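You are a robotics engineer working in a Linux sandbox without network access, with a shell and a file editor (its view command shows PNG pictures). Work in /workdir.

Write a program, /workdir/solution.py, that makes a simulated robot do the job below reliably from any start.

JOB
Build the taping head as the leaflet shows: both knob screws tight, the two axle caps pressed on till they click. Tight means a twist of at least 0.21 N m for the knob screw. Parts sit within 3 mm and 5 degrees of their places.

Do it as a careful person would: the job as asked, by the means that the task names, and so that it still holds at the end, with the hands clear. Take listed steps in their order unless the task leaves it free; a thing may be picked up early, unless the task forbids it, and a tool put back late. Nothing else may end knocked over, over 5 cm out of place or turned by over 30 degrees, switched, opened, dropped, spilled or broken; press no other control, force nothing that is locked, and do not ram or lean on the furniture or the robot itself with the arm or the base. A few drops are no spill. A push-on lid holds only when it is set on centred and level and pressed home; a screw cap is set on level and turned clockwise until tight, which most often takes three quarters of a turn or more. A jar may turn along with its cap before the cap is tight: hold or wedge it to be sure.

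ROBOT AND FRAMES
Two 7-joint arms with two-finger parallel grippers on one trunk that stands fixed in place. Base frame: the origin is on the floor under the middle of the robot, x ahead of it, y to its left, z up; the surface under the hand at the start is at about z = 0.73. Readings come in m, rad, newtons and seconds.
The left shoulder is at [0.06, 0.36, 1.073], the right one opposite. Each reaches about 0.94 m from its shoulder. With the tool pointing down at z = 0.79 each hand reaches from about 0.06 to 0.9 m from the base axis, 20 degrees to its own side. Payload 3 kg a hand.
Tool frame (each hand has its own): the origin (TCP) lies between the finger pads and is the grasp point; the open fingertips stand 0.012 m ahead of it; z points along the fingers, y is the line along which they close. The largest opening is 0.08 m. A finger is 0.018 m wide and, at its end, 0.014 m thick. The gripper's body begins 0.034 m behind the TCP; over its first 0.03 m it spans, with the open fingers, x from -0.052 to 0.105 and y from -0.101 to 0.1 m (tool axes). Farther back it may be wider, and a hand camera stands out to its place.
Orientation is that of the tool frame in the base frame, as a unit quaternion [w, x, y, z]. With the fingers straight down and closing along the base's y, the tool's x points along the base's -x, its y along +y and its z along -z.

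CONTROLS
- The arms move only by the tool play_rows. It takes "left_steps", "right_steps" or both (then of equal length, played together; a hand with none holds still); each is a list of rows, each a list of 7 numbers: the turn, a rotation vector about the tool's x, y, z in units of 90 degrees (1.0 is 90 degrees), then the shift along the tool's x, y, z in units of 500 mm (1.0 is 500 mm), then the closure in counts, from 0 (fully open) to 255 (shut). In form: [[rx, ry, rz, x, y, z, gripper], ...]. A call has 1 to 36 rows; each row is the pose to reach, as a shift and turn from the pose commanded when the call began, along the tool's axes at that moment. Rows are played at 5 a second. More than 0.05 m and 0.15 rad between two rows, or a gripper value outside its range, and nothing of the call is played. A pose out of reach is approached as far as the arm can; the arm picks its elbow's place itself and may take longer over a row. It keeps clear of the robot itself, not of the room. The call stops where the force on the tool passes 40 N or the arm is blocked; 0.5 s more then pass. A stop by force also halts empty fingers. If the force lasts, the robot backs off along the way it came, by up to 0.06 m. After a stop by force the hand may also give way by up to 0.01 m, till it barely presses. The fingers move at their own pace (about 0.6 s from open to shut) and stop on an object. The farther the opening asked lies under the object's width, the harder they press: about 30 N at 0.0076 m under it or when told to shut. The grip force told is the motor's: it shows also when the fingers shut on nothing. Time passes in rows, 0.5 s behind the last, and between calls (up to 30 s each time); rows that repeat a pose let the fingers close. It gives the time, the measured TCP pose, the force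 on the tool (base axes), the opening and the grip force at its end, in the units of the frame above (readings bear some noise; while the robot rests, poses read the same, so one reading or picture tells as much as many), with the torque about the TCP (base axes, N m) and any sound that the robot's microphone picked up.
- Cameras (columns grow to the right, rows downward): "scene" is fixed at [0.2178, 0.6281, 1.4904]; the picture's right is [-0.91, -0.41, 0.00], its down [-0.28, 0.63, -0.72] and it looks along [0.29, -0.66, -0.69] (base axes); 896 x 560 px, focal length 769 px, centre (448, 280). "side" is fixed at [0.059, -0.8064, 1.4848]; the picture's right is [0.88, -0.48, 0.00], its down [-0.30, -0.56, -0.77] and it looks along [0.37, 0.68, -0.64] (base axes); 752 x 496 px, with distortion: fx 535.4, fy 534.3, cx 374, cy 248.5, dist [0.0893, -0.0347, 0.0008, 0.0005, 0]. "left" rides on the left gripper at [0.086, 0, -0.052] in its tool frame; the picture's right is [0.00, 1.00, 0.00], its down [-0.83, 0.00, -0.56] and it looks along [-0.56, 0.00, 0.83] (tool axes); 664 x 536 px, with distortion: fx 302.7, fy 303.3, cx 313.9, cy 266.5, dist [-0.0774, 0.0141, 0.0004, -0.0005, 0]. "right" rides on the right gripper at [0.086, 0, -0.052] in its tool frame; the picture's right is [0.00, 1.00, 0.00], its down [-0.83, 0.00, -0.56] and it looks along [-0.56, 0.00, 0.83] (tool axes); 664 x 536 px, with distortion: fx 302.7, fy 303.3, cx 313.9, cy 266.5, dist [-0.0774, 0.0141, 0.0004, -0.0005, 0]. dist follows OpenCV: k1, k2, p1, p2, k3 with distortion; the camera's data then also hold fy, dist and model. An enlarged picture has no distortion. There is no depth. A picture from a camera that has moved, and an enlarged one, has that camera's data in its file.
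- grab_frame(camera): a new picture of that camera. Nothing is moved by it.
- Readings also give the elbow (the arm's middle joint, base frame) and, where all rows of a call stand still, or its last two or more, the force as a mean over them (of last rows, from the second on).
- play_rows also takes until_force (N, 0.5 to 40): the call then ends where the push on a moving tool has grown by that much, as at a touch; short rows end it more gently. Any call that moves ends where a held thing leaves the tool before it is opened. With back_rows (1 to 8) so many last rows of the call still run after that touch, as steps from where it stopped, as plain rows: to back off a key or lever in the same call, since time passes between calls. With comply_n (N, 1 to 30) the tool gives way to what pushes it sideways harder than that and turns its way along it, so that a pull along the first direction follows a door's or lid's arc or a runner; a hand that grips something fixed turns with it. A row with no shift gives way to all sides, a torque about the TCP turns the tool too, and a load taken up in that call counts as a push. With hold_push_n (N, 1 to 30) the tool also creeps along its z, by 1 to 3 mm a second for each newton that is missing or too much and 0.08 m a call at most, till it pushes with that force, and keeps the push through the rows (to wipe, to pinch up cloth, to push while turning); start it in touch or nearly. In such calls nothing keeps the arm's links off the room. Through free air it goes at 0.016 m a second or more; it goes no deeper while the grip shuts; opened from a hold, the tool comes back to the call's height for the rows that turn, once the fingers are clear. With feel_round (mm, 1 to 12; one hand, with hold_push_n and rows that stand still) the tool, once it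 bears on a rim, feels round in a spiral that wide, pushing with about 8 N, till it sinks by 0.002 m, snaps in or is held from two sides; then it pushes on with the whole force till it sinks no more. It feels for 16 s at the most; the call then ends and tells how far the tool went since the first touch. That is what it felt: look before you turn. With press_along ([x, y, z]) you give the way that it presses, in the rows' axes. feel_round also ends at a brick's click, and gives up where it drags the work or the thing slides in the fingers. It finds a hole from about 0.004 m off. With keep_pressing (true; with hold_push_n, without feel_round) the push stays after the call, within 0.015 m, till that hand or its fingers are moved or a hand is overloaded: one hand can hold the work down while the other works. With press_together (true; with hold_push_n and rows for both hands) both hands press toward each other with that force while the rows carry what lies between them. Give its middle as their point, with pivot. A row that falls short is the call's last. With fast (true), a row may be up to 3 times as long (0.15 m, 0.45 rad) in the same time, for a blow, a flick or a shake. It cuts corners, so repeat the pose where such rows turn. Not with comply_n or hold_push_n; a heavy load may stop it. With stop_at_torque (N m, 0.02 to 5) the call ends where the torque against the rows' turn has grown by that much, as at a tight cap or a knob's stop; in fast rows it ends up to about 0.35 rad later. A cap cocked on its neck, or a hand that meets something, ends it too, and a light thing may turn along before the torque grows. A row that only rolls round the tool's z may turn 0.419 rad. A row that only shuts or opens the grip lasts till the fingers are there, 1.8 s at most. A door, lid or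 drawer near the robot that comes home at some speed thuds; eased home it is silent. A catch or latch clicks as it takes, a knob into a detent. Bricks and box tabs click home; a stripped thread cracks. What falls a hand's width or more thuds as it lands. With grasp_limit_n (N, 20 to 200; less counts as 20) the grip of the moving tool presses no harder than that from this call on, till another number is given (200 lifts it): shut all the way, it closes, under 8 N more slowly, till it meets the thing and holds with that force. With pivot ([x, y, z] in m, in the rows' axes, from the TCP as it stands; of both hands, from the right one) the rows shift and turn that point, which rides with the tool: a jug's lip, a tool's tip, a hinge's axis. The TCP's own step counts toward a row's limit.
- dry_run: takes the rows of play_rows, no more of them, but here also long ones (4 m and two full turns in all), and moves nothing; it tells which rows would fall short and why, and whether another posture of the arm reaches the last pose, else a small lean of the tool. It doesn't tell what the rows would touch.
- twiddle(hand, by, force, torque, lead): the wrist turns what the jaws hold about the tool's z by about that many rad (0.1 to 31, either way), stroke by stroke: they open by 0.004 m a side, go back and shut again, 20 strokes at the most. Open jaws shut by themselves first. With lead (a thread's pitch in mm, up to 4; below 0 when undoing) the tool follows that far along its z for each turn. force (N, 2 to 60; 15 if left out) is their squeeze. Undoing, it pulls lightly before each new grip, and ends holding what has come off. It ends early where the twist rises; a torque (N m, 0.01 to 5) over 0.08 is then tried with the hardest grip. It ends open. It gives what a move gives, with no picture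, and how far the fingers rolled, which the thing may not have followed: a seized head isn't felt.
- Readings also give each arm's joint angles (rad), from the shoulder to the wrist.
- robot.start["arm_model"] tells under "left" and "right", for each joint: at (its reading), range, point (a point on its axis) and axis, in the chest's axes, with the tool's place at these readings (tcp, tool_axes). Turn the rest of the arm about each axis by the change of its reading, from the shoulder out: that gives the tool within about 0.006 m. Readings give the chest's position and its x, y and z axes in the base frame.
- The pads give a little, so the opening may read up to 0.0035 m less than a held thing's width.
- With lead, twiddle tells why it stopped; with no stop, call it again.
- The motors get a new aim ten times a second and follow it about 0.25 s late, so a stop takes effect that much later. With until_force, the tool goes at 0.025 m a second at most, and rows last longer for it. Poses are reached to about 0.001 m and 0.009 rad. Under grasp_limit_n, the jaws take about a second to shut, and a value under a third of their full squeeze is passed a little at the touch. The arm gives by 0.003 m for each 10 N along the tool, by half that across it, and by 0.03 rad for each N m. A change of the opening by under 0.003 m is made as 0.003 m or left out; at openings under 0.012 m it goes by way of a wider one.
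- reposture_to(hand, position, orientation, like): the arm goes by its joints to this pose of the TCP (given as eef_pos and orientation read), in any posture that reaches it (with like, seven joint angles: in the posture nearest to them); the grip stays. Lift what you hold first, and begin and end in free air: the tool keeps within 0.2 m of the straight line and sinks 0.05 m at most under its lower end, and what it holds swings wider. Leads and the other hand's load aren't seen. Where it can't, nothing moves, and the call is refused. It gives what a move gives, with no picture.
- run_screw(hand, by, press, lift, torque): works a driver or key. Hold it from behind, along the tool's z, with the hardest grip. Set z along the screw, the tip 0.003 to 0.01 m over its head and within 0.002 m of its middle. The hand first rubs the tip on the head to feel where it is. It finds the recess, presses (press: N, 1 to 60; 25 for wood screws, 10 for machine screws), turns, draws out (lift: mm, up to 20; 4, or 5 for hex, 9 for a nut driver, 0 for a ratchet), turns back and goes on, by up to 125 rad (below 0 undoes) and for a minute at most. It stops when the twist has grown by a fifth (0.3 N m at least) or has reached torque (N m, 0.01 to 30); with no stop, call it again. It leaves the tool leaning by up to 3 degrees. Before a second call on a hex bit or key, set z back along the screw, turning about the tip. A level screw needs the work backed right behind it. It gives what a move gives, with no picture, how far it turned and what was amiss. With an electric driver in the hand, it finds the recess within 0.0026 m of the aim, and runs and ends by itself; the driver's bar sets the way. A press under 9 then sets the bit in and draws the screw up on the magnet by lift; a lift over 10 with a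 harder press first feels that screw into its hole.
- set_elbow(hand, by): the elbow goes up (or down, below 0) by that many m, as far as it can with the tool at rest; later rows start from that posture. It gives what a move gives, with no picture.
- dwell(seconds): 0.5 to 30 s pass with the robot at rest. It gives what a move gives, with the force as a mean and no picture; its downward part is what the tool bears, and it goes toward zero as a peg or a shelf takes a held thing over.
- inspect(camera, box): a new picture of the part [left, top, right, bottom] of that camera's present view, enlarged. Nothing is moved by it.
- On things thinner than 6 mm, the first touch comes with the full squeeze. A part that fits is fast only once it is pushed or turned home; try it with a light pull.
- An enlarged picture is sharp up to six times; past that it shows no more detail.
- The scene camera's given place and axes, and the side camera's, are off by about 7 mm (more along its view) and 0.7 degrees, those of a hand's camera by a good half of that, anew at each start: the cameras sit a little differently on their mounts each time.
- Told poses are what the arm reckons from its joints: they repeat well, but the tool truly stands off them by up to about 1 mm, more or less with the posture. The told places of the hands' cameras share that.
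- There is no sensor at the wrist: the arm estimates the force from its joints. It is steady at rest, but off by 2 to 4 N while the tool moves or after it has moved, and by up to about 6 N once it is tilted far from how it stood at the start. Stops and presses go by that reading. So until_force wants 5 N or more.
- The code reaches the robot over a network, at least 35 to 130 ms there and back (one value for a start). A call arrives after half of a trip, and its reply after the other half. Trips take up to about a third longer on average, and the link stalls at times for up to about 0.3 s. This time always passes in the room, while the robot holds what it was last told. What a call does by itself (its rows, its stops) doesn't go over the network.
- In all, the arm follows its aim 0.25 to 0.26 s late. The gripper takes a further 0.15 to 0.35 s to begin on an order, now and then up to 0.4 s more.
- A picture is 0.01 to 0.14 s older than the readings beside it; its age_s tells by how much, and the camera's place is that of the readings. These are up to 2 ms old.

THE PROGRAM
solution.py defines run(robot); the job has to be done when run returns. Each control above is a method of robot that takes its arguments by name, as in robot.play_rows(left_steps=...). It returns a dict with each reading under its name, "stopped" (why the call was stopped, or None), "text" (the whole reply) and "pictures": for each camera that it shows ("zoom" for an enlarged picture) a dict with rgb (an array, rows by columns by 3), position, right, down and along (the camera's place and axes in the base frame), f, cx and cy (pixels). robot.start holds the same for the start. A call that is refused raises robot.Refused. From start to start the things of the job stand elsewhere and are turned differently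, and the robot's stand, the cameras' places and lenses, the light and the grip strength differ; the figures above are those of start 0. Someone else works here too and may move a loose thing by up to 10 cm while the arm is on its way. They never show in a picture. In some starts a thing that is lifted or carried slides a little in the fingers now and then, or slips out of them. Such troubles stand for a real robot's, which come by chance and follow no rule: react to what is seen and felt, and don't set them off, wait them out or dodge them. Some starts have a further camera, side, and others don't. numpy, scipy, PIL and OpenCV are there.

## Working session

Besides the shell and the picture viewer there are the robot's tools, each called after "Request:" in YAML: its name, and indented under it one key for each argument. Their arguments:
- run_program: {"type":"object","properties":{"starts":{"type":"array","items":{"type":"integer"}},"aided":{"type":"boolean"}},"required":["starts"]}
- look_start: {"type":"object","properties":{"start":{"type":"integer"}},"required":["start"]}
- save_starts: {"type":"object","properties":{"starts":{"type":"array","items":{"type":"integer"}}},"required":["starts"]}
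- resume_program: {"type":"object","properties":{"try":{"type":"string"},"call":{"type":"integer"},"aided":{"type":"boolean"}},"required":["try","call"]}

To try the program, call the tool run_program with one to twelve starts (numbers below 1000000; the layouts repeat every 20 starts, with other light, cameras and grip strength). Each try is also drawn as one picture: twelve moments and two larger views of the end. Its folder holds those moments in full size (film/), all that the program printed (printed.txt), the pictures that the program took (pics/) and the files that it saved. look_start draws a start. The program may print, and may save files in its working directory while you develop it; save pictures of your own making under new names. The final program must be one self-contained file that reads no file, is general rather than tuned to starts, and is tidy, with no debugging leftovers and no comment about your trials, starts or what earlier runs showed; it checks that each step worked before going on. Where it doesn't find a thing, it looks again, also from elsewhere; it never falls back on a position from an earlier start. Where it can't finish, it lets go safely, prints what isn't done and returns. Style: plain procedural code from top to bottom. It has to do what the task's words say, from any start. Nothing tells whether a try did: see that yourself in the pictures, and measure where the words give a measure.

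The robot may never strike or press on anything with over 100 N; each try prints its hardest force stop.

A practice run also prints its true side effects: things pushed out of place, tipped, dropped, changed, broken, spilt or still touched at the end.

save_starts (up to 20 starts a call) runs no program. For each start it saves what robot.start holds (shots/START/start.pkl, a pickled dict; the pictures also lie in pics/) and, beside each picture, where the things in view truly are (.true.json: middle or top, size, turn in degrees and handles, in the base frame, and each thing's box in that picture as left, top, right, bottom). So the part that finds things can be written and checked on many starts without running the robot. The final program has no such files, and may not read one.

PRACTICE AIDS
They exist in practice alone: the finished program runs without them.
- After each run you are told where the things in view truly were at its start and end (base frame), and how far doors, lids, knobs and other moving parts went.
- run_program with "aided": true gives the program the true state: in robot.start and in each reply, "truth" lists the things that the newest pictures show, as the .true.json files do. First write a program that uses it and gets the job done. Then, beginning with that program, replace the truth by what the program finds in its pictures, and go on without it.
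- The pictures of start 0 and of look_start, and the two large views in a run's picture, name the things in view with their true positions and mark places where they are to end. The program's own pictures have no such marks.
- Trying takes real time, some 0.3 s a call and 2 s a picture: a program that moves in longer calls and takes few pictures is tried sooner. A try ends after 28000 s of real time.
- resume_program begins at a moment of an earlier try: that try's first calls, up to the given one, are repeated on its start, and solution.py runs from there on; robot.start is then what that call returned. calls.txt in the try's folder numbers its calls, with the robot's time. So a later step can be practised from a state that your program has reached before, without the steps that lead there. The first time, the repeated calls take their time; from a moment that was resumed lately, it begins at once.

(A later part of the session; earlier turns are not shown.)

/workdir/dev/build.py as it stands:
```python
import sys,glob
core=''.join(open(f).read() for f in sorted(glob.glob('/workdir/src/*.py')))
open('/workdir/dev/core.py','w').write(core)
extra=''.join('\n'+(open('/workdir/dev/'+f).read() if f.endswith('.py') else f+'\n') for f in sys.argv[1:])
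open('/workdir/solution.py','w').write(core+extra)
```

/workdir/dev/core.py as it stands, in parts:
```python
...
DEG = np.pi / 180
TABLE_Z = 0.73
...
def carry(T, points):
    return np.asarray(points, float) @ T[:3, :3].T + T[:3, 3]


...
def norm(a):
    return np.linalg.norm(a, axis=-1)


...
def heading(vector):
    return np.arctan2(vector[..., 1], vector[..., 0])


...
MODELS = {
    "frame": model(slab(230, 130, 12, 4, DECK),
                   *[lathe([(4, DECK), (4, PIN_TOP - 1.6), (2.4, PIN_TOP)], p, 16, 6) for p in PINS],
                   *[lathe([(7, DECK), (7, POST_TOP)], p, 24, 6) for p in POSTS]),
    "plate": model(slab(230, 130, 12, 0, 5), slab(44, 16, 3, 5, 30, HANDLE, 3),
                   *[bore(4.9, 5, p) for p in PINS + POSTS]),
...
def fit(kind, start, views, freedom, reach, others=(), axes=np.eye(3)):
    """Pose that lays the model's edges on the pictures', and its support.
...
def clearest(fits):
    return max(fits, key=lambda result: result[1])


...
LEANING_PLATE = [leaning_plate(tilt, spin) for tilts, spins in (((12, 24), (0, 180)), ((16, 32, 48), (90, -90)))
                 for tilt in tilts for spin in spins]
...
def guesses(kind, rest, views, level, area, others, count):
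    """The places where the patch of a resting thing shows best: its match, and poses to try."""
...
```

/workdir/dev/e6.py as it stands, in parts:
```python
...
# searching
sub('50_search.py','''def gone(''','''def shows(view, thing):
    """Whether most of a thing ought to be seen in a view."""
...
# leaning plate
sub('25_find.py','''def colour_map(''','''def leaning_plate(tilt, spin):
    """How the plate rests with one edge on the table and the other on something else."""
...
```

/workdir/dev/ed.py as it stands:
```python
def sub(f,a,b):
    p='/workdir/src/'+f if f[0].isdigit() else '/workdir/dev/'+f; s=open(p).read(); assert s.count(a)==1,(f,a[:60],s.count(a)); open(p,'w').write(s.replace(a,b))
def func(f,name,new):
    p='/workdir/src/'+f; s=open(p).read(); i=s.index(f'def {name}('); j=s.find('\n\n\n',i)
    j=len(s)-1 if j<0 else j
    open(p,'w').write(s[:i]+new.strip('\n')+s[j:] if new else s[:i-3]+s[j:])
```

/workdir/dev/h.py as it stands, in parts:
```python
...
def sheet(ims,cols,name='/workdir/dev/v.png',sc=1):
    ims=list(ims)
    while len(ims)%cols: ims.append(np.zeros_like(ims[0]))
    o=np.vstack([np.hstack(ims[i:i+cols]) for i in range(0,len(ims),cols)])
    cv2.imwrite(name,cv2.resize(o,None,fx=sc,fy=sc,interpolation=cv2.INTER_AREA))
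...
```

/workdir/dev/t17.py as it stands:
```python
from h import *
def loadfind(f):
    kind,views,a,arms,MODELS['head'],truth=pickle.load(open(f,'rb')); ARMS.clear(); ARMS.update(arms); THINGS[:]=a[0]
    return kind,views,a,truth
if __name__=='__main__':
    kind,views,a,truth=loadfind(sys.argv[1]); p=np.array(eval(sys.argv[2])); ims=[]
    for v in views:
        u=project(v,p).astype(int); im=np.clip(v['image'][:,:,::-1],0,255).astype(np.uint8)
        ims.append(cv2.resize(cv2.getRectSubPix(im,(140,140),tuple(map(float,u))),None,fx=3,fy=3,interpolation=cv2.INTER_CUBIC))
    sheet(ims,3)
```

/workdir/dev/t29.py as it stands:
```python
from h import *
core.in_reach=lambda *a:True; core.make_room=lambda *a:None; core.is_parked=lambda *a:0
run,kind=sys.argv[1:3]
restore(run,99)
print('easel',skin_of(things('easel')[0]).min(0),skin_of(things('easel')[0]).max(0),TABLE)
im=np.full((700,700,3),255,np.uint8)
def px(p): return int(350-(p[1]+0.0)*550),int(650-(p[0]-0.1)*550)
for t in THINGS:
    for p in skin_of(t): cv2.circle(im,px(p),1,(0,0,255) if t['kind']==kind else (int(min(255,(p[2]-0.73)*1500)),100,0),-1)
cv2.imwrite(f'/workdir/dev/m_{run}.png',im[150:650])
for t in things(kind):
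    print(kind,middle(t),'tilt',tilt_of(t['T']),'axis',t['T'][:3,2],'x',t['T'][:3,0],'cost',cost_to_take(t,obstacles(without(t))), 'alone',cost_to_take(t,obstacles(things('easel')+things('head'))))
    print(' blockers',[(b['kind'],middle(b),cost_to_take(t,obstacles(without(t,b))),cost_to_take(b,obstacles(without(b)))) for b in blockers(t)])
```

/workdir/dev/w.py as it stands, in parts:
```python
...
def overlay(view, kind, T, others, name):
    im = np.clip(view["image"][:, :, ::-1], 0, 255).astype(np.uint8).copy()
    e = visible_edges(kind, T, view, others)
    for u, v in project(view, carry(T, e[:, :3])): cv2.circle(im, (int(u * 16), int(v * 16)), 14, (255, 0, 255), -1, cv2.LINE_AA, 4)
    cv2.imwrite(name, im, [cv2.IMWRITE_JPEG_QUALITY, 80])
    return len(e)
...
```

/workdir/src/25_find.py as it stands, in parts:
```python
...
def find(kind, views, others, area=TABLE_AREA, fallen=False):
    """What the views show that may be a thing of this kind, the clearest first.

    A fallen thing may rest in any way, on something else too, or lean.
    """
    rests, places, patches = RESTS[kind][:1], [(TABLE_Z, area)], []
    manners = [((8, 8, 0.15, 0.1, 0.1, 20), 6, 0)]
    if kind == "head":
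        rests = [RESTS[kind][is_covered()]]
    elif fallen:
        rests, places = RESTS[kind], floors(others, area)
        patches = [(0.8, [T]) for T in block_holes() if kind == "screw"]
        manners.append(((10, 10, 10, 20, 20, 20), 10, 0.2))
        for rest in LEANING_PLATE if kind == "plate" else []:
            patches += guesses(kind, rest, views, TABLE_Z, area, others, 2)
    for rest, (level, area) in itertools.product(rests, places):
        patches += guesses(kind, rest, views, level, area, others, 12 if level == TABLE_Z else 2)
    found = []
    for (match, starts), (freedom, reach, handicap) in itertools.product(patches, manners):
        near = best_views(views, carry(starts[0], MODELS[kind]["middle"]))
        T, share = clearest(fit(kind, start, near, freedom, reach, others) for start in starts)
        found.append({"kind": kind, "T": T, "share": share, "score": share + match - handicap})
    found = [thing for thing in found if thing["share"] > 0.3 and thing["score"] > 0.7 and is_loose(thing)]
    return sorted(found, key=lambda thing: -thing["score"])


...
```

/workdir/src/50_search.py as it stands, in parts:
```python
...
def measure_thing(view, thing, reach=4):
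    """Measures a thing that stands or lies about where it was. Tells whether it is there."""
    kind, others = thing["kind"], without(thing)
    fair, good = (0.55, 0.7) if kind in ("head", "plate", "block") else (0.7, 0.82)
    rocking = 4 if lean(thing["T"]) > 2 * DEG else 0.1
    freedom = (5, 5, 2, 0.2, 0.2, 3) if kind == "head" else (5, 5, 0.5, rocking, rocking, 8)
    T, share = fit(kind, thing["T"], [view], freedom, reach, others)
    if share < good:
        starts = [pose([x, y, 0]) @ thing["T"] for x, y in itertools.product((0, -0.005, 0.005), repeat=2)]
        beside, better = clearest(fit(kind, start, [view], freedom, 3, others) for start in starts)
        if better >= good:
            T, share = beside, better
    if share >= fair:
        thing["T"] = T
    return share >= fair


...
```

Request:
run_program:
  starts: [145,147,148,149,151,152,153,159]
  aided: true

```text
start 145: the program ran to its end; ended at 1408 s after 771 calls; force stops 0; side effects: none; picture: runs/035_start145/film.png
truly, at the start (base frame, m): head frame middle [0.56, -0.11, 0.778], turned 87.0 degrees; spacer sleeve middle [0.567, 0.215, 0.764], turned -45.0 degrees; spacer sleeve middle [0.472, 0.141, 0.764], turned 78.0 degrees; guide roller middle [0.399, -0.222, 0.763], turned -106.0 degrees; guide roller middle [0.415, -0.133, 0.763], turned -122.0 degrees; guide roller middle [0.548, 0.075, 0.763], turned 122.0 degrees; wiper roller middle [0.543, 0.135, 0.763], turned -56.0 degrees; press roller middle [0.643, 0.054, 0.758], turned 76.0 degrees; flanged bush middle [0.44, 0.249, 0.739], turned -101.0 degrees; flanged bush middle [0.459, 0.076, 0.739], turned -57.0 degrees; tape chute middle [0.539, 0.315, 0.763], turned 135.0 degrees;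 cover plate middle [0.457, -0.408, 0.746], turned -102.0 degrees; knob screw middle [0.701, -0.243, 0.74], turned 12.0 degrees; knob screw middle [0.706, -0.438, 0.74], turned 77.0 degrees; axle cap middle [0.608, -0.272, 0.738], turned 174.0 degrees; axle cap middle [0.669, -0.475, 0.738], turned 69.0 degrees
truly, at the end (base frame, m): head frame middle [0.558, -0.084, 0.778], turned 87.0 degrees; spacer sleeve middle [0.601, -0.184, 0.777], turned -54.0 degrees; spacer sleeve middle [0.515, 0.017, 0.777], turned -95.0 degrees; guide roller middle [0.514, -0.093, 0.776], turned -98.0 degrees; guide roller middle [0.561, -0.14, 0.776], turned -56.0 degrees; guide roller middle [0.512, -0.169, 0.776], turned 104.0 degrees; wiper roller middle [0.601, 0.006, 0.776], turned -103.0 degrees; press roller middle [0.551, -0.039, 0.777], turned 53.0 degrees; flanged bush middle [0.551, -0.039, 0.752], turned -73.0 degrees; flanged bush middle [0.551, -0.039, 0.801], turned -9.0 degrees; tape chute middle [0.603, -0.088, 0.776], turned 87.0 degrees; cover plate middle [0.558, -0.083, 0.826], turned 87.0 degrees; knob screw middle [0.601, -0.184, 0.821], turned 138.0 degrees; knob screw middle [0.515, 0.017, 0.821], turned 165.0 degrees; axle cap middle [0.55, -0.039, 0.825], turned 159.0 degrees; axle cap middle [0.601, 0.006, 0.825], turned 0.0 degrees

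start 147: the program ran to its end; ended at 1308 s after 750 calls; force stops 0; side effects: none; picture: runs/035_start147/film.png
truly, at the start (base frame, m): head frame middle [0.489, -0.042, 0.778], turned -18.0 degrees; spacer sleeve middle [0.29, 0.155, 0.764], turned 88.0 degrees; spacer sleeve middle [0.503, 0.257, 0.764], turned -4.0 degrees; guide roller middle [0.359, 0.378, 0.763], turned 115.0 degrees; guide roller middle [0.428, 0.204, 0.763], turned 111.0 degrees; guide roller middle [0.342, 0.195, 0.763], turned 99.0 degrees; wiper roller middle [0.573, 0.281, 0.763], turned 48.0 degrees; press roller middle [0.557, 0.115, 0.758], turned 25.0 degrees; flanged bush middle [0.321, -0.072, 0.739], turned -65.0 degrees; flanged bush middle [0.333, 0.144, 0.739], turned -88.0 degrees; tape chute middle [0.403, 0.129, 0.763], turned 129.0 degrees; cover plate middle [0.383, -0.408, 0.746], turned 104.0 degrees; knob screw middle [0.593, -0.286, 0.74], turned 136.0 degrees; knob screw middle [0.591, -0.381, 0.74], turned -160.0 degrees; axle cap middle [0.584, -0.203, 0.738], turned -63.0 degrees; axle cap middle [0.323, -0.177, 0.738], turned 113.0 degrees
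truly, at the end (base frame, m): head frame middle [0.498, -0.024, 0.778], turned -19.0 degrees; spacer sleeve middle [0.606, -0.011, 0.777], turned 118.0 degrees; spacer sleeve middle [0.389, -0.037, 0.777], turned -43.0 degrees; guide roller middle [0.443, -0.011, 0.776], turned 36.0 degrees; guide roller middle [0.429, 0.045, 0.776], turned 92.0 degrees; guide roller middle [0.501, 0.021, 0.776], turned 84.0 degrees; wiper roller middle [0.572, -0.09, 0.776], turned 7.0 degrees; press roller middle [0.543, -0.029, 0.777], turned -22.0 degrees; flanged bush middle [0.543, -0.029, 0.752], turned -21.0 degrees; flanged bush middle [0.543, -0.029, 0.801], turned -35.0 degrees; tape chute middle [0.481, -0.065, 0.776], turned -19.0 degrees; cover plate middle [0.499, -0.024, 0.826], turned -19.0 degrees; knob screw middle [0.606, -0.011, 0.821], turned -142.0 degrees; knob screw middle [0.39, -0.037, 0.821], turned -6.0 degrees; axle cap middle [0.543, -0.029, 0.825], turned -74.0 degrees; axle cap middle [0.572, -0.09, 0.825], turned 98.0 degrees

start 148: the program ran to its end; ended at 1285 s after 694 calls; force stops 0; side effects: none; picture: runs/035_start148/film.png
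truly, at the start (base frame, m): head frame middle [0.382, -0.18, 0.778], turned -87.0 degrees; spacer sleeve middle [0.466, 0.079, 0.764], turned -73.0 degrees; spacer sleeve middle [0.516, 0.026, 0.764], turned -171.0 degrees; guide roller middle [0.51, -0.26, 0.763], turned 22.0 degrees; guide roller middle [0.598, 0.15, 0.763], turned -156.0 degrees; guide roller middle [0.529, -0.159, 0.763], turned -42.0 degrees; wiper roller middle [0.32, 0.221, 0.763], turned 1.0 degrees; press roller middle [0.306, 0.037, 0.758], turned 2.0 degrees; flanged bush middle [0.435, 0.014, 0.739], turned 37.0 degrees; flanged bush middle [0.241, 0.115, 0.739], turned -81.0 degrees; tape chute middle [0.269, -0.037, 0.763], turned 79.0 degrees; cover plate middle [0.307, -0.54, 0.746], turned 94.0 degrees; knob screw middle [0.423, -0.471, 0.74], turned -13.0 degrees; knob screw middle [0.555, -0.474, 0.74], turned -76.0 degrees; axle cap middle [0.522, -0.404, 0.738], turned 39.0 degrees; axle cap middle [0.277, -0.219, 0.738], turned 115.0 degrees
truly, at the end (base frame, m): head frame middle [0.409, -0.18, 0.778], turned -87.0 degrees; spacer sleeve middle [0.357, -0.084, 0.777], turned -86.0 degrees; spacer sleeve middle [0.461, -0.276, 0.777], turned -168.0 degrees; guide roller middle [0.401, -0.124, 0.776], turned 83.0 degrees; guide roller middle [0.447, -0.09, 0.776], turned 173.0 degrees; guide roller middle [0.453, -0.166, 0.776], turned -19.0 degrees; wiper roller middle [0.376, -0.274, 0.776], turned -90.0 degrees; press roller middle [0.421, -0.224, 0.777], turned -58.0 degrees; flanged bush middle [0.421, -0.224, 0.752], turned 70.0 degrees; flanged bush middle [0.421, -0.224, 0.801], turned -108.0 degrees; tape chute middle [0.365, -0.18, 0.776], turned -88.0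 degrees; cover plate middle [0.41, -0.181, 0.826], turned -87.0 degrees; knob screw middle [0.357, -0.084, 0.821], turned 141.0 degrees; knob screw middle [0.462, -0.276, 0.821], turned 70.0 degrees; axle cap middle [0.375, -0.274, 0.825], turned 50.0 degrees; axle cap middle [0.421, -0.224, 0.825], turned -159.0 degrees

start 149: the program ran to its end; ended at 1356 s after 740 calls; force stops 1, the hardest at 40 N; side effects: none; picture: runs/035_start149/film.png
truly, at the start (base frame, m): head frame middle [0.577, -0.087, 0.778], turned -81.0 degrees; spacer sleeve middle [0.601, 0.127, 0.764], turned 52.0 degrees; spacer sleeve middle [0.339, 0.028, 0.764], turned -180.0 degrees; guide roller middle [0.329, 0.173, 0.763], turned -75.0 degrees; guide roller middle [0.461, 0.033, 0.763], turned 83.0 degrees; guide roller middle [0.512, 0.186, 0.763], turned -81.0 degrees; wiper roller middle [0.5, 0.099, 0.763], turned 162.0 degrees; press roller middle [0.381, 0.29, 0.758], turned 44.0 degrees; flanged bush middle [0.403, -0.05, 0.739], turned -73.0 degrees; flanged bush middle [0.384, 0.144, 0.739], turned -104.0 degrees; tape chute middle [0.389, -0.152, 0.763], turned 90.0 degrees; cover plate middle [0.419, -0.411, 0.746], turned -107.0 degrees; knob screw middle [0.602, -0.256, 0.74], turned 107.0 degrees; knob screw middle [0.6, -0.519, 0.74], turned -16.0 degrees; axle cap middle [0.372, -0.23, 0.738], turned -45.0 degrees; axle cap middle [0.648, -0.361, 0.738], turned -118.0 degrees
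truly, at the end (base frame, m): head frame middle [0.598, -0.089, 0.778], turned -82.0 degrees; spacer sleeve middle [0.66, -0.179, 0.777], turned 61.0 degrees; spacer sleeve middle [0.536, 0.001, 0.777], turned 168.0 degrees; guide roller middle [0.64, -0.07, 0.776], turned -75.0 degrees; guide roller middle [0.583, -0.034, 0.776], turned -66.0 degrees; guide roller middle [0.626, 0.004, 0.776], turned -95.0 degrees; wiper roller middle [0.574, -0.185, 0.776], turned 142.0 degrees; press roller middle [0.614, -0.13, 0.777], turned -60.0 degrees; flanged bush middle [0.614, -0.13, 0.752], turned -66.0 degrees; flanged bush middle [0.614, -0.13, 0.801], turned 169.0 degrees; tape chute middle [0.553, -0.093, 0.776], turned -82.0 degrees; cover plate middle [0.598, -0.089, 0.826], turned -81.0 degrees; knob screw middle [0.66, -0.178, 0.821], turned -92.0 degrees; knob screw middle [0.536, 0.001, 0.821], turned 158.0 degrees; axle cap middle [0.574, -0.185, 0.825], turned -49.0 degrees; axle cap middle [0.614, -0.131, 0.825], turned -76.0 degrees

start 151: the program ran to its end; ended at 922 s after 563 calls; force stops 0; side effects: none; picture: runs/035_start151/film.png
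truly, at the start (base frame, m): head frame middle [0.503, -0.069, 0.778], turned 90.0 degrees; spacer sleeve middle [0.639, 0.373, 0.764], turned -95.0 degrees; spacer sleeve middle [0.674, 0.198, 0.764], turned 110.0 degrees; guide roller middle [0.596, 0.14, 0.763], turned 13.0 degrees; guide roller middle [0.423, 0.263, 0.763], turned -63.0 degrees; guide roller middle [0.697, 0.252, 0.763], turned 146.0 degrees; wiper roller middle [0.654, -0.026, 0.763], turned -62.0 degrees; press roller middle [0.407, 0.318, 0.758], turned 179.0 degrees; flanged bush middle [0.383, -0.019, 0.739], turned 6.0 degrees; flanged bush middle [0.474, 0.093, 0.739], turned -76.0 degrees; tape chute middle [0.378, 0.047, 0.763], turned -40.0 degrees; cover plate middle [0.411, -0.368, 0.746], turned -95.0 degrees; knob screw middle [0.641, -0.146, 0.74], turned -13.0 degrees; knob screw middle [0.414, -0.126, 0.74], turned 5.0 degrees; axle cap middle [0.659, -0.303, 0.738], turned 40.0 degrees; axle cap middle [0.673, -0.439, 0.738], turned -34.0 degrees
truly, at the end (base frame, m): head frame middle [0.524, -0.068, 0.778], turned 90.0 degrees; spacer sleeve middle [0.572, -0.166, 0.777], turned -146.0 degrees; spacer sleeve middle [0.476, 0.03, 0.777], turned 63.0 degrees; guide roller middle [0.481, -0.156, 0.776], turned -19.0 degrees; guide roller middle [0.529, -0.124, 0.776], turned 22.0 degrees; guide roller middle [0.48, -0.08, 0.776], turned 129.0 degrees; wiper roller middle [0.562, 0.024, 0.776], turned -113.0 degrees; press roller middle [0.514, -0.025, 0.777], turned 145.0 degrees; flanged bush middle [0.514, -0.024, 0.752], turned -11.0 degrees; flanged bush middle [0.514, -0.024, 0.801], turned -43.0 degrees; tape chute middle [0.568, -0.07, 0.776], turned 90.0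 degrees; cover plate middle [0.524, -0.068, 0.826], turned 90.0 degrees; knob screw middle [0.641, -0.146, 0.74], turned -13.0 degrees; knob screw middle [0.571, -0.166, 0.821], turned -54.0 degrees; axle cap middle [0.659, -0.303, 0.738], turned 40.0 degrees; axle cap middle [0.673, -0.439, 0.738], turned -34.0 degrees
Stopped: no way was found to take the knob screw to its place.
Not fitted: knob screw, axle cap, axle cap

start 152: the program ran to its end; ended at 1334 s after 769 calls; force stops 0; side effects: none; picture: runs/035_start152/film.png
truly, at the start (base frame, m): head frame middle [0.528, -0.037, 0.778], turned -89.0 degrees; spacer sleeve middle [0.393, 0.146, 0.764], turned 116.0 degrees; spacer sleeve middle [0.502, 0.215, 0.764], turned 82.0 degrees; guide roller middle [0.394, -0.003, 0.763], turned 79.0 degrees; guide roller middle [0.673, -0.055, 0.763], turned -41.0 degrees; guide roller middle [0.459, 0.377, 0.763], turned 107.0 degrees; wiper roller middle [0.426, 0.047, 0.763], turned -89.0 degrees; press roller middle [0.619, 0.251, 0.758], turned 103.0 degrees; flanged bush middle [0.783, 0.254, 0.739], turned -178.0 degrees; flanged bush middle [0.432, 0.214, 0.739], turned -90.0 degrees; tape chute middle [0.553, 0.169, 0.763], turned 2.0 degrees; cover plate middle [0.509, -0.305, 0.746], turned -90.0 degrees; knob screw middle [0.664, -0.171, 0.74], turned -69.0 degrees; knob screw middle [0.654, -0.406, 0.74], turned 39.0 degrees; axle cap middle [0.391, -0.206, 0.738], turned 57.0 degrees; axle cap middle [0.407, -0.16, 0.738], turned 34.0 degrees
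truly, at the end (base frame, m): head frame middle [0.547, -0.027, 0.778], turned -90.0 degrees; spacer sleeve middle [0.498, 0.07, 0.777], turned 112.0 degrees; spacer sleeve middle [0.595, -0.125, 0.777], turned 51.0 degrees; guide roller middle [0.54, 0.029, 0.776], turned -179.0 degrees; guide roller middle [0.591, -0.015, 0.776], turned -1.0 degrees; guide roller middle [0.588, 0.061, 0.776], turned 68.0 degrees; wiper roller middle [0.509, -0.119, 0.776], turned -171.0 degrees; press roller middle [0.556, -0.071, 0.777], turned 78.0 degrees; flanged bush middle [0.556, -0.071, 0.752], turned 127.0 degrees; flanged bush middle [0.556, -0.071, 0.801], turned -58.0 degrees; tape chute middle [0.502, -0.026, 0.776], turned -90.0 degrees; cover plate middle [0.547, -0.027, 0.826], turned -90.0 degrees; knob screw middle [0.498, 0.071, 0.821], turned -106.0 degrees; knob screw middle [0.595, -0.125, 0.821], turned 83.0 degrees; axle cap middle [0.509, -0.119, 0.825], turned -111.0 degrees; axle cap middle [0.557, -0.071, 0.825], turned 30.0 degrees

start 153: the program ran to its end; ended at 1138 s after 717 calls; force stops 0; side effects: none; picture: runs/035_start153/film.png
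truly, at the start (base frame, m): head frame middle [0.571, 0.061, 0.778], turned -76.0 degrees; spacer sleeve middle [0.367, 0.326, 0.764], turned -62.0 degrees; spacer sleeve middle [0.608, 0.432, 0.764], turned 16.0 degrees; guide roller middle [0.348, 0.003, 0.763], turned -87.0 degrees; guide roller middle [0.405, 0.394, 0.763], turned -152.0 degrees; guide roller middle [0.449, 0.22, 0.763], turned -150.0 degrees; wiper roller middle [0.527, 0.262, 0.763], turned 136.0 degrees; press roller middle [0.429, 0.132, 0.758], turned 148.0 degrees; flanged bush middle [0.36, 0.064, 0.739], turned 159.0 degrees; flanged bush middle [0.376, 0.236, 0.739], turned -113.0 degrees; tape chute middle [0.442, 0.325, 0.763], turned 125.0 degrees; cover plate middle [0.411, -0.251, 0.746], turned 97.0 degrees; knob screw middle [0.609, -0.279, 0.74], turned -142.0 degrees; knob screw middle [0.524, -0.13, 0.74], turned 75.0 degrees; axle cap middle [0.605, -0.199, 0.738], turned -158.0 degrees; axle cap middle [0.599, -0.148, 0.738], turned -91.0 degrees
truly, at the end (base frame, m): head frame middle [0.571, 0.061, 0.778], turned -76.0 degrees; spacer sleeve middle [0.641, -0.023, 0.777], turned -150.0 degrees; spacer sleeve middle [0.5, 0.144, 0.777], turned -11.0 degrees; guide roller middle [0.59, 0.156, 0.776], turned -102.0 degrees; guide roller middle [0.611, 0.083, 0.776], turned 176.0 degrees; guide roller middle [0.551, 0.114, 0.776], turned -128.0 degrees; wiper roller middle [0.556, -0.038, 0.776], turned 104.0 degrees; press roller middle [0.591, 0.02, 0.777], turned -122.0 degrees; flanged bush middle [0.591, 0.021, 0.801], turned -67.0 degrees; tape chute middle [0.527, 0.052, 0.776], turned -76.0 degrees; cover plate middle [0.462, -0.046, 0.752], turned 109.0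 degrees; knob screw middle [0.609, -0.279, 0.74], turned -142.0 degrees; knob screw middle [0.593, -0.081, 0.747], turned -150.0 degrees; axle cap middle [0.605, -0.199, 0.738], turned -158.0 degrees; axle cap middle [0.599, -0.148, 0.738], turned -91.0 degrees
Stopped: no way was found to take the cover plate to its place.
Not fitted: cover plate, knob screw, knob screw, axle cap, axle cap

start 159: the program ran to its end; ended at 501 s after 366 calls; force stops 0; side effects: none; picture: runs/035_start159/film.png
truly, at the start (base frame, m): head frame middle [0.457, -0.054, 0.778], turned -90.0 degrees; spacer sleeve middle [0.452, 0.277, 0.764], turned -85.0 degrees; spacer sleeve middle [0.304, 0.318, 0.764], turned 37.0 degrees; guide roller middle [0.362, 0.102, 0.763], turned -158.0 degrees; guide roller middle [0.485, 0.214, 0.763], turned 87.0 degrees; guide roller middle [0.513, 0.114, 0.763], turned 48.0 degrees; wiper roller middle [0.599, 0.248, 0.763], turned 113.0 degrees; press roller middle [0.525, 0.323, 0.758], turned -132.0 degrees; flanged bush middle [0.603, -0.022, 0.739], turned 28.0 degrees; flanged bush middle [0.379, 0.252, 0.739], turned -86.0 degrees; tape chute middle [0.685, 0.151, 0.763], turned 129.0 degrees; cover plate middle [0.352, -0.35, 0.746], turned -99.0 degrees; knob screw middle [0.563, -0.24, 0.74], turned 134.0 degrees; knob screw middle [0.485, -0.413, 0.74], turned -177.0 degrees; axle cap middle [0.586, -0.133, 0.738], turned 157.0 degrees; axle cap middle [0.334, -0.16, 0.738], turned 70.0 degrees
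truly, at the end (base frame, m): head frame middle [0.458, -0.055, 0.778], turned -90.0 degrees; spacer sleeve middle [0.452, 0.277, 0.764], turned -85.0 degrees; spacer sleeve middle [0.304, 0.318, 0.764], turned 37.0 degrees; guide roller middle [0.153, 0.164, 0.058], turned -97.0 degrees; guide roller middle [0.502, -0.044, 0.776], turned 59.0 degrees; guide roller middle [0.501, 0.032, 0.776], turned 34.0 degrees; wiper roller middle [0.599, 0.248, 0.763], turned 113.0 degrees; press roller middle [0.467, -0.099, 0.777], turned -121.0 degrees; flanged bush middle [0.467, -0.099, 0.752], turned -61.0 degrees; flanged bush middle [0.467, -0.099, 0.801], turned -132.0 degrees; tape chute middle [0.685, 0.151, 0.763], turned 129.0 degrees; cover plate middle [0.352, -0.35, 0.746], turned -99.0 degrees; knob screw middle [0.563, -0.24, 0.74], turned 134.0 degrees; knob screw middle [0.485, -0.413, 0.74], turned -177.0 degrees; axle cap middle [0.662, 0.381, 0.738], turned 135.0 degrees; axle cap middle [0.334, -0.16, 0.738], turned 70.0 degrees
Stopped: the guide roller was not found again.
Not fitted: guide roller, wiper roller, tape chute, spacer sleeve, spacer sleeve, cover plate, knob screw, knob screw, axle cap, axle cap
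```

```bash
cd /workdir/dev; head -1 ../runs/035_start153/log.txt; awk '/===== step 10/{p=1} p' ../runs/035_start153/log.txt | grep -vE "fit gone|residual" | sed 's/the commanded pose.*got//' | cut -c1-250 | tail -32; python t29.py 035_start153 plate
```

```text
[0 0s] DROPS {10: 0.76, 4: 0.7, 14: 0.88}
[647 1019s]     MULTI 0.33 d[-0.7  0.  -0.7]
[650 1024s]   fit measure_thing screw share 0.17 n127 d[ 1.6 -2.6  0. ] r[ -0.2  -0.5 -10.8]
[650 1024s]     MULTI 0.21 d[-2.7 -1.5 -0.4]
[653 1028s]   fit measure_thing screw share 0.00 n88 d[0. 0. 0.] r[0. 0. 0.]
[653 1028s]     MULTI 0.00 d[0. 0. 0.]
[656 1033s]   fit measure_thing screw share 0.00 n89 d[0. 0. 0.] r[0. 0. 0.]
[656 1033s]     MULTI 0.01 d[ 4.7 -1.  -0. ]
[659 1038s]   fit measure_thing screw share 0.02 n176 d[-0.4 -0.3 -0. ] r[ 0.1 -0.  -0.4]
[659 1038s]     MULTI 0.03 d[-0.4 -3.1 -0.1]
[662 1042s]   fit measure_thing screw share 0.00 n138 d[0. 0. 0.] r[0. 0. 0.]
[662 1042s]     MULTI 0.00 d[0. 0. 0.]
[665 1047s]   fit measure_thing screw share 0.00 n138 d[0. 0. 0.] r[0. 0. 0.]
[665 1047s]     MULTI 0.02 d[ 7.1 -5.8  0.1]
[668 1052s]   fit measure_thing screw share 0.00 n134 d[0. 0. 0.] r[0. 0. 0.]
[668 1052s]     MULTI 0.00 d[0. 0. 0.]
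[671 1056s]   fit measure_thing screw share 0.24 n165 d[ 0.4 -1.2 -0. ] r[-3.3 -0.3  5.1]
[671 1056s]     MULTI 0.30 d[-6.7 -3.2 -1.3]
[674 1061s]   fit measure_thing screw share 0.19 n175 d[ 1.1 -3.  -0. ] r[-1.5 -0.1 -3.6]
[674 1061s]     MULTI 0.25 d[-3.5  4.3 -1.2]
[674 1061s]  < confirmed = () cpu1.9
[674 1061s]  > tip_frame 
[679 1072s]   play_rows {'until_force': 10} |  | F [0.3, 1.2, 2.7] M [-0.08, 0.1, 0.06] gap 0.0198 z 0.8242
[684 1083s]   fit measure_thing head share 0.80 n1444 d[-1.1 -0.6  0.1] r[-0.1 -0.1  0.3]
[684 1083s]  < tip_frame = True cpu0.4
[712 1119s]  find screw ['[ 0.593 -0.082  0.748] 0.74/1.19 t180', '[ 0.592 -0.082  0.749] 0.74/0.98 t179', '[ 0.897 -0.492  0.744] 0.44/0.81 t90', '[ 0.874 -0.481  0.747] 0.57/0.74 t48']
[712 1119s]     truly [([0.609, -0.279, 0.74], 65), ([0.593, -0.081, 0.747], 180)]
[715 1131s]   fit measure_thing screw share 0.90 n181 d[-0.1  0.2 -0. ] r[ 0.  -0.  -3.3]
[715 1131s]  < confirmed = (screw@[ 0.593 -0.082  0.748]) cpu0.1
[715 1131s] < look_for = None cpu131.5
[715 1131s]  > shift_head  plate@[0.953 0.575 0.784]
[715 1131s]  < shift_head = False cpu0.0
[717 1138s] end
easel [ 0.678 -0.224  0.73 ] [0.87 0.2  0.99] {'area': array([[ 0.364, -0.551],
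       [ 0.698,  0.529]])}
plate [0.953 0.575 0.784] tilt 43.06120831072844 axis [ 0.683 -0.002  0.731] x [ 0.102 -0.99  -0.097] cost inf alone inf
 blockers []
```

View /workdir/dev/m_035_start153.png

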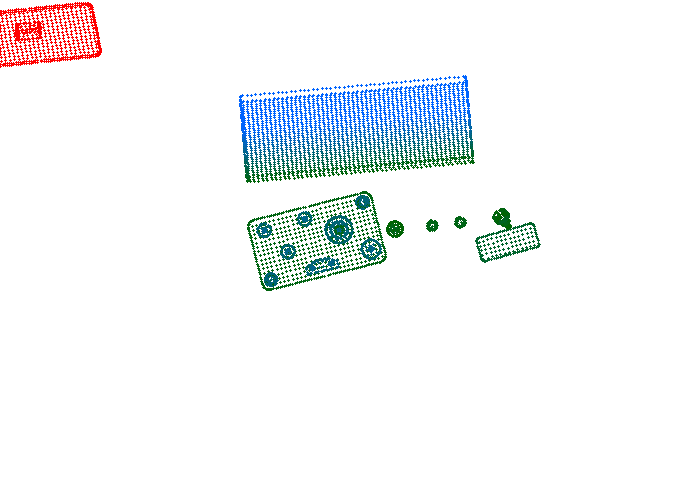

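```bash
cd /workdir/dev; awk '/===== step 10/{p=1} p' ../runs/035_start153/log.txt | grep -E "find|truly|plate|FORCED" | cut -c1-270 | head -32; cat t27.py; ls ../runs/035_start153/find*
```

```text
[367 499s] ===== step 10 plate
[371 506s] < next_move = (plate@[ 0.411 -0.252  0.745], right, [ 0.4132 -0.2514  0.7508]y-83t0.1, ([0.5722 0.0608 0.8119]y-76t0.1), head@[0.572 0.061 0.781]) cpu0.1
[376 514s] > take  right plate@[ 0.411 -0.252  0.745] [ 0.    -0.002  0.021]y-180t0.0
[382 523s]  fit measure_thing plate share 0.81 n401 d[-0.4 -0.1 -0.1] r[ 0.  -0.   0.2]
[384 526s]  fit measure_thing plate share 0.90 n292 d[0.2 0.3 0.2] r[-0.   0.   0.1]
[389 538s] FORCED DROP plate
[391 540s] > look_for  (plate@[ 0.533 -0.015  0.877])
[400 553s]  find plate ['[ 0.3   -0.209  0.788] 0.30/0.86 t48', '[ 0.308 -0.239  0.777] 0.32/0.86 t32', '[ 0.288 -0.196  0.766] 0.36/0.85 t22', '[ 0.321 -0.251  0.791] 0.45/0.84 t58', '[ 0.308 -0.211  0.777] 0.32/0.84 t32']
[400 553s]     truly [([0.489, -0.039, 0.786], 43)]
[403 573s]   fit measure_thing plate share 0.09 n403 d[-4.2 -1.1 -0. ] r[-2.1 -1.8 -2.1]
[406 577s]   fit measure_thing plate share 0.05 n501 d[-2.8  1.8 -0. ] r[-1.5  1.4  2.4]
[409 582s]   fit measure_thing plate share 0.09 n450 d[1.5 0.5 0. ] r[0.1 2.3 1.8]
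[412 586s]   fit measure_thing plate share 0.06 n497 d[ 1.9 -0.3  0. ] r[ 1.4  0.3 -0. ]
[415 592s]   fit measure_thing plate share 0.09 n434 d[ 2.  -3.8 -0. ] r[-0.3  0.8 -3.6]
[418 596s]   fit measure_thing plate share 0.07 n434 d[-4.5  2.3 -0. ] r[-4.9  9.3 -4.2]
[421 600s]   fit measure_thing plate share 0.14 n423 d[-1.7  0.2  0. ] r[ 4.8 -7.1 -4.7]
[424 605s]   fit measure_thing plate share 0.11 n461 d[-4.8  0.6  0. ] r[ 0.7 -9.3 -3.5]
[427 610s]   fit measure_thing plate share 0.09 n466 d[1.3 2.1 0. ] r[-1.5 -0.3  0.6]
[430 615s]   fit measure_thing plate share 0.07 n497 d[ 2.   0.1 -0. ] r[1.5 1.4 0.8]
[433 620s]   fit measure_thing plate share 0.08 n439 d[0.2 2.6 0. ] r[ 3.1 -5.4 -5. ]
[436 624s]   fit measure_thing plate share 0.05 n494 d[-3.8  0.3 -0.1] r[ 0.9 -2.2 -1.8]
[464 658s]  find plate ['[0.161 0.026 0.753] 0.79/1.12 t33', '[0.16  0.023 0.753] 0.76/1.09 t33', '[ 0.16  -0.111  0.753] 0.61/0.88 t33', '[0.158 0.047 0.751] 0.52/0.85 t33', '[0.955 0.58  0.784] 0.46/0.79 t43']
[464 658s]     truly [([0.489, -0.039, 0.786], 43)]
[467 680s]   fit measure_thing plate share 0.09 n502 d[-0.7  0.  -0.1] r[ 0.  -0.8 -1.5]
[470 685s]   fit measure_thing plate share 0.05 n498 d[-1.8 -1.   0.1] r[0.4 0.8 0.6]
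[473 690s]   fit measure_thing plate share 0.08 n500 d[ 0.3  0.3 -0. ] r[ 0.9  1.5 -2.8]
[476 694s]   fit measure_thing plate share 0.06 n497 d[-1.3 -0.   0. ] r[-1.3  0.7 -3.3]
[479 699s]   fit measure_thing plate share 0.11 n421 d[2.7 1.5 0. ] r[-0.9 -4.8  2.3]
[482 704s]   fit measure_thing plate share 0.05 n499 d[1.6 1.8 0.1] r[ 0.5 -5.5  0.7]
[485 709s]   fit measure_thing plate share 0.10 n495 d[-1.  -1.9  0. ] r[ 2.3 -1.1 -0.4]
[488 713s]   fit measure_thing plate share 0.07 n497 d[-2.4  1.4 -0.1] r[ 0.2 -0.2  0. ]
[493 724s]   fit measure_thing plate share 0.44 n282 d[ 1.7 -1.   0. ] r[ 0.5 -1.9  0.5]
from t17 import *
for f in sys.argv[1:]:
    kind,views,a,truth=loadfind(f'/workdir/runs/{f}.pkl'); t0=time.time()
    print(f,kind,[(t['centre'],t['tilt']) for t in truth if kind.split()[-1] in t['name']])
    r=find(kind,views,*a)
    print('   ',[f"{middle(t).round(3)} t{tilt_of(t['T']):.0f}:{t['share']:.2f}/{t['score']:.2f}" for t in r[:4]],round(time.time()-t0))
../runs/035_start153/find199.pkl
../runs/035_start153/find400.pkl
../runs/035_start153/find464.pkl
../runs/035_start153/find529.pkl
../runs/035_start153/find543.pkl
../runs/035_start153/find585.pkl
../runs/035_start153/find638.pkl
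../runs/035_start153/find712.pkl
```

```bash
cd /workdir/dev; cat t17.py | head -20; cat > t36.py <<'E'
from t17 import *
kind,views,a,truth=loadfind('/workdir/runs/035_start153/find400.pkl')
print([t for t in truth if 'plate' in t['name']])
sheet([overlay(v,[]) for v in views],3,sc=0.7)
E
python t36.py
```

```text
from h import *
def loadfind(f):
    kind,views,a,arms,MODELS['head'],truth=pickle.load(open(f,'rb')); ARMS.clear(); ARMS.update(arms); THINGS[:]=a[0]
    return kind,views,a,truth
if __name__=='__main__':
    kind,views,a,truth=loadfind(sys.argv[1]); p=np.array(eval(sys.argv[2])); ims=[]
    for v in views:
        u=project(v,p).astype(int); im=np.clip(v['image'][:,:,::-1],0,255).astype(np.uint8)
        ims.append(cv2.resize(cv2.getRectSubPix(im,(140,140),tuple(map(float,u))),None,fx=3,fy=3,interpolation=cv2.INTER_CUBIC))
    sheet(ims,3)
[{'name': 'cover plate', 'centre': [0.489, -0.039, 0.786], 'size': [0.23, 0.13, 0.031], 'yaw': 110.0, 'tilt': 43, 'foot_top_z': [0.73, 0.842]}]
```

View /workdir/dev/v.png

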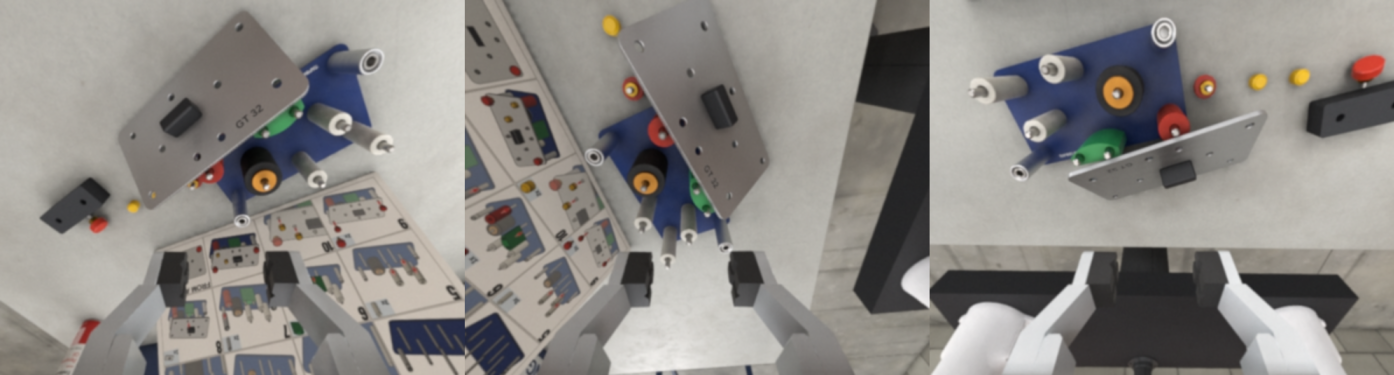

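```bash
cd /workdir/dev; cat > t36.py <<'E'
from t17 import *
kind,views,a,truth=loadfind('/workdir/runs/035_start153/find400.pkl')
c=np.array([t for t in truth if 'plate' in t['name']][0]['centre']); others,area=a[0],a[1]
for rest in LEANING_PLATE:
    out=[]
    for match,starts in guesses(kind,rest,views,TABLE_Z,area,others,6):
        d=min(norm(carry(T,MODELS[kind]['middle'])-c) for T in starts)
        s=f'{match:.2f}'
        if d<0.05:
            T,share=clearest(fit(kind,st,views,(10,10,10,20,20,20),10,others) for st in starts); s+=f'[d{d*1000:.0f} y{heading(starts[0][:2,0])/DEG:.0f} ->{share:.2f} {norm(carry(T,MODELS[kind]["middle"])-c)*1000:.0f}]'
        out.append(s)
    print(rest[:2],*out)
E
python t36.py; grep -h "fit measure_thing plate" ../runs/0{18,20,26,34,35}*/log.txt | awk '{print $7}' | sort -n | awk '$1>0.3' | uniq -c | tr '\n' ';' | tr -s ' '; grep -E "^\[49[0-9] " ../runs/035_start153/log.txt | cut -c1-150
```

```text
(12, 0) 0.46 0.45 0.39 0.39[d20 y105 ->0.26 4] 0.33 0.30
(12, 180) 0.47 0.45 0.41 0.37[d33 y-165 ->0.14 27] 0.33 0.30
(24, 0) 0.54 0.53 0.48 0.45 0.38 0.36
(24, 180) 0.58 0.55 0.50 0.46 0.42[d9 y-75 ->0.20 4] 0.40
(16, 90) 0.46 0.45 0.44 0.33[d32 y-165 ->0.12 36] 0.31 0.30
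(16, -90) 0.46 0.45 0.43 0.33[d34 y15 ->0.12 39] 0.30 0.30
(32, 90) 0.55 0.52 0.52 0.48 0.43[d19 y105 ->0.29 21] 0.40
(32, -90) 0.71 0.69 0.56 0.49 0.46[d9 y-75 ->0.73 2] 0.39
(48, 90) 0.59 0.56 0.51 0.45[d19 y105 ->0.28 21] 0.45 0.43
(48, -90) 0.51 0.48 0.47 0.44 0.43 0.42[d4 y-75 ->0.73 2]
 1 0.31; 1 0.44; 1 0.48; 1 0.51; 1 0.67; 1 0.79; 1 0.81; 1 0.83; 2 0.85; 4 0.86; 3 0.87; 8 0.88; 5 0.89; 15 0.90; 12 0.91; 21 0.92; 18 0.93; 20 0.94; 14 0.95; 15 0.96; 12 0.97; 4 0.98; 2 0.99;[493 724s]   fit measure_thing plate share 0.44 n282 d[ 1.7 -1.   0. ] r[ 0.5 -1.9  0.5]
[493 724s]     MULTI 0.48 d[ 2.2  6.7 -0.3]
[496 729s]   fit measure_thing plate share 0.51 n173 d[-2.7 -1.9  0.1] r[1.9 0.3 1.9]
[496 729s]     MULTI 0.65 d[-2.7 -6.8  0.2]
```

```bash
cd /workdir/dev; cat > e.py <<'E'
from ed import *
sub('25_find.py','patches += guesses(kind, rest, views, TABLE_Z, area, others, 2)','patches += guesses(kind, rest, views, TABLE_Z, area, others, 8)')
sub('50_search.py','if kind in ("head", "plate", "block") else','if kind in ("head", "block") else')
E
python e.py; python build.py; grep -B1 -A1 "plate share 0.67" ../runs/0{18,20,26,34,35}*/log.txt | cut -c1-170; python t27.py 035_start153/find400; for f in $(grep -l "find plate" ../runs/02[2-6]*/log.txt ../runs/034*/log.txt); do r=$(basename $(dirname $f)); n=$(awk '/===== step/{p=1} p&&/find plate/{print substr($1,2); exit}' $f); [ -n "$n" ] && [ -f ../runs/$r/find$n.pkl ] && echo $r/find$n; done > /tmp/pl.txt; wc -l /tmp/pl.txt; timeout 500 python t27.py $(head -12 /tmp/pl.txt) | cut -c1-190
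```

```text
../runs/035_start153/log.txt-[540 816s]     MULTI 0.47 d[ 1.5 -1.1 -0.3]
../runs/035_start153/log.txt:[543 821s]   fit measure_thing plate share 0.67 n380 d[-2.3 -4.9  0.1] r[1.2 0.4 1. ]
../runs/035_start153/log.txt-[543 821s]     MULTI 0.69 d[-2.5 -4.8  0.2]
035_start153/find400 plate [([0.489, -0.039, 0.786], 43)]
    ['[ 0.488 -0.041  0.785] t43:0.73/0.99', '[ 0.488 -0.041  0.785] t43:0.73/0.95', '[ 0.34  -0.04   0.801] t54:0.63/0.87', '[ 0.3   -0.209  0.788] t48:0.30/0.86'] 38
12 /tmp/pl.txt
022_start89/find513 plate [([0.419, -0.41, 0.746], 0)]
    ['[ 0.419 -0.409  0.745] t0:0.92/1.64', '[ 0.419 -0.409  0.744] t0:0.92/1.44', '[ 0.419 -0.409  0.744] t0:0.92/1.19', '[ 0.419 -0.409  0.744] t0:0.92/1.18'] 17
022_start93/find529 plate [([0.411, -0.251, 0.746], 0)]
    ['[ 0.411 -0.251  0.745] t0:0.94/1.64', '[ 0.411 -0.251  0.745] t0:0.94/1.44', '[ 0.411 -0.251  0.745] t0:0.94/1.18', '[ 0.411 -0.251  0.745] t0:0.94/1.17'] 17
022_start99/find589 plate [([0.353, -0.351, 0.746], 0)]
    ['[ 0.353 -0.352  0.745] t0:0.93/1.62', '[ 0.353 -0.352  0.745] t1:0.93/1.43', '[ 0.353 -0.352  0.745] t1:0.93/1.18', '[ 0.353 -0.352  0.745] t1:0.93/1.17'] 17
025_start120/find447 plate [([0.442, -0.201, 0.795], 26)]
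    ['[ 0.442 -0.201  0.794] t26:0.75/1.13', '[ 0.442 -0.201  0.794] t26:0.75/1.08', '[ 0.442 -0.2    0.791] t24:0.51/1.08', '[ 0.442 -0.201  0.794] t26:0.75/1.03'] 22
026_start127/find530 plate [([0.419, -0.274, 0.762], 11)]
    ['[ 0.419 -0.273  0.761] t11:0.81/1.35', '[ 0.419 -0.273  0.761] t11:0.81/1.31', '[ 0.419 -0.273  0.761] t11:0.81/1.30', '[ 0.419 -0.273  0.761] t11:0.81/1.23'] 21
026_start128/find596 plate [([0.348, -0.318, 0.809], 35)]
    ['[ 0.348 -0.316  0.808] t35:0.71/1.01'] 15
026_start130/find470 plate [([0.367, -0.374, 0.752], 3)]
    ['[ 0.366 -0.374  0.752] t4:0.86/1.48', '[ 0.365 -0.373  0.745] t0:0.48/1.29', '[ 0.366 -0.374  0.752] t4:0.86/1.22', '[ 0.366 -0.374  0.752] t4:0.86/1.21'] 25
026_start131/find449 plate [([0.442, -0.302, 0.746], 0)]
    ['[ 0.442 -0.301  0.745] t0:0.95/1.67', '[ 0.442 -0.301  0.745] t0:0.95/1.47', '[ 0.442 -0.301  0.745] t0:0.95/1.19', '[ 0.442 -0.301  0.745] t0:0.95/1.19'] 25
026_start132/find459 plate [([0.512, -0.23, 0.794], 26)]
    ['[ 0.512 -0.229  0.791] t24:0.55/1.18', '[ 0.513 -0.23   0.793] t26:0.70/1.12', '[ 0.513 -0.23   0.793] t26:0.70/1.07', '[ 0.513 -0.23   0.793] t26:0.70/1.02'] 31
026_start133/find484 plate [([0.462, -0.098, 0.76], 13)]
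    ['[ 0.462 -0.098  0.758] t13:0.82/1.31', '[ 0.462 -0.098  0.758] t13:0.82/1.29', '[ 0.462 -0.098  0.758] t13:0.82/1.28', '[ 0.461 -0.098  0.762] t16:0.58/1.24'] 27
026_start135/find671 plate [([0.334, -0.209, 0.755], 5)]
    ['[ 0.333 -0.209  0.754] t5:0.94/1.54', '[ 0.333 -0.209  0.754] t5:0.94/1.31', '[ 0.333 -0.209  0.754] t5:0.94/1.29', '[ 0.333 -0.209  0.754] t5:0.94/1.21'] 26
034_start144/find523 plate [([0.442, -0.349, 0.746], 0)]
    ['[ 0.443 -0.348  0.745] t0:0.88/1.64', '[ 0.443 -0.348  0.746] t0:0.87/1.43', '[ 0.443 -0.348  0.746] t0:0.87/1.17', '[ 0.443 -0.348  0.746] t0:0.88/1.16'] 18
```

```bash
cd /workdir; awk 'length>120' src/*.py; cd dev && python build.py && cd .. && wc -l solution.py && python -c "import ast;ast.parse(open('solution.py').read())" && grep -n "truth\|open(\|savez\|imwrite\|TODO\|debug" solution.py | head; ls
```

```text
1771 solution.py
dev
pics
runs
shots
solution.py
src
start0
```

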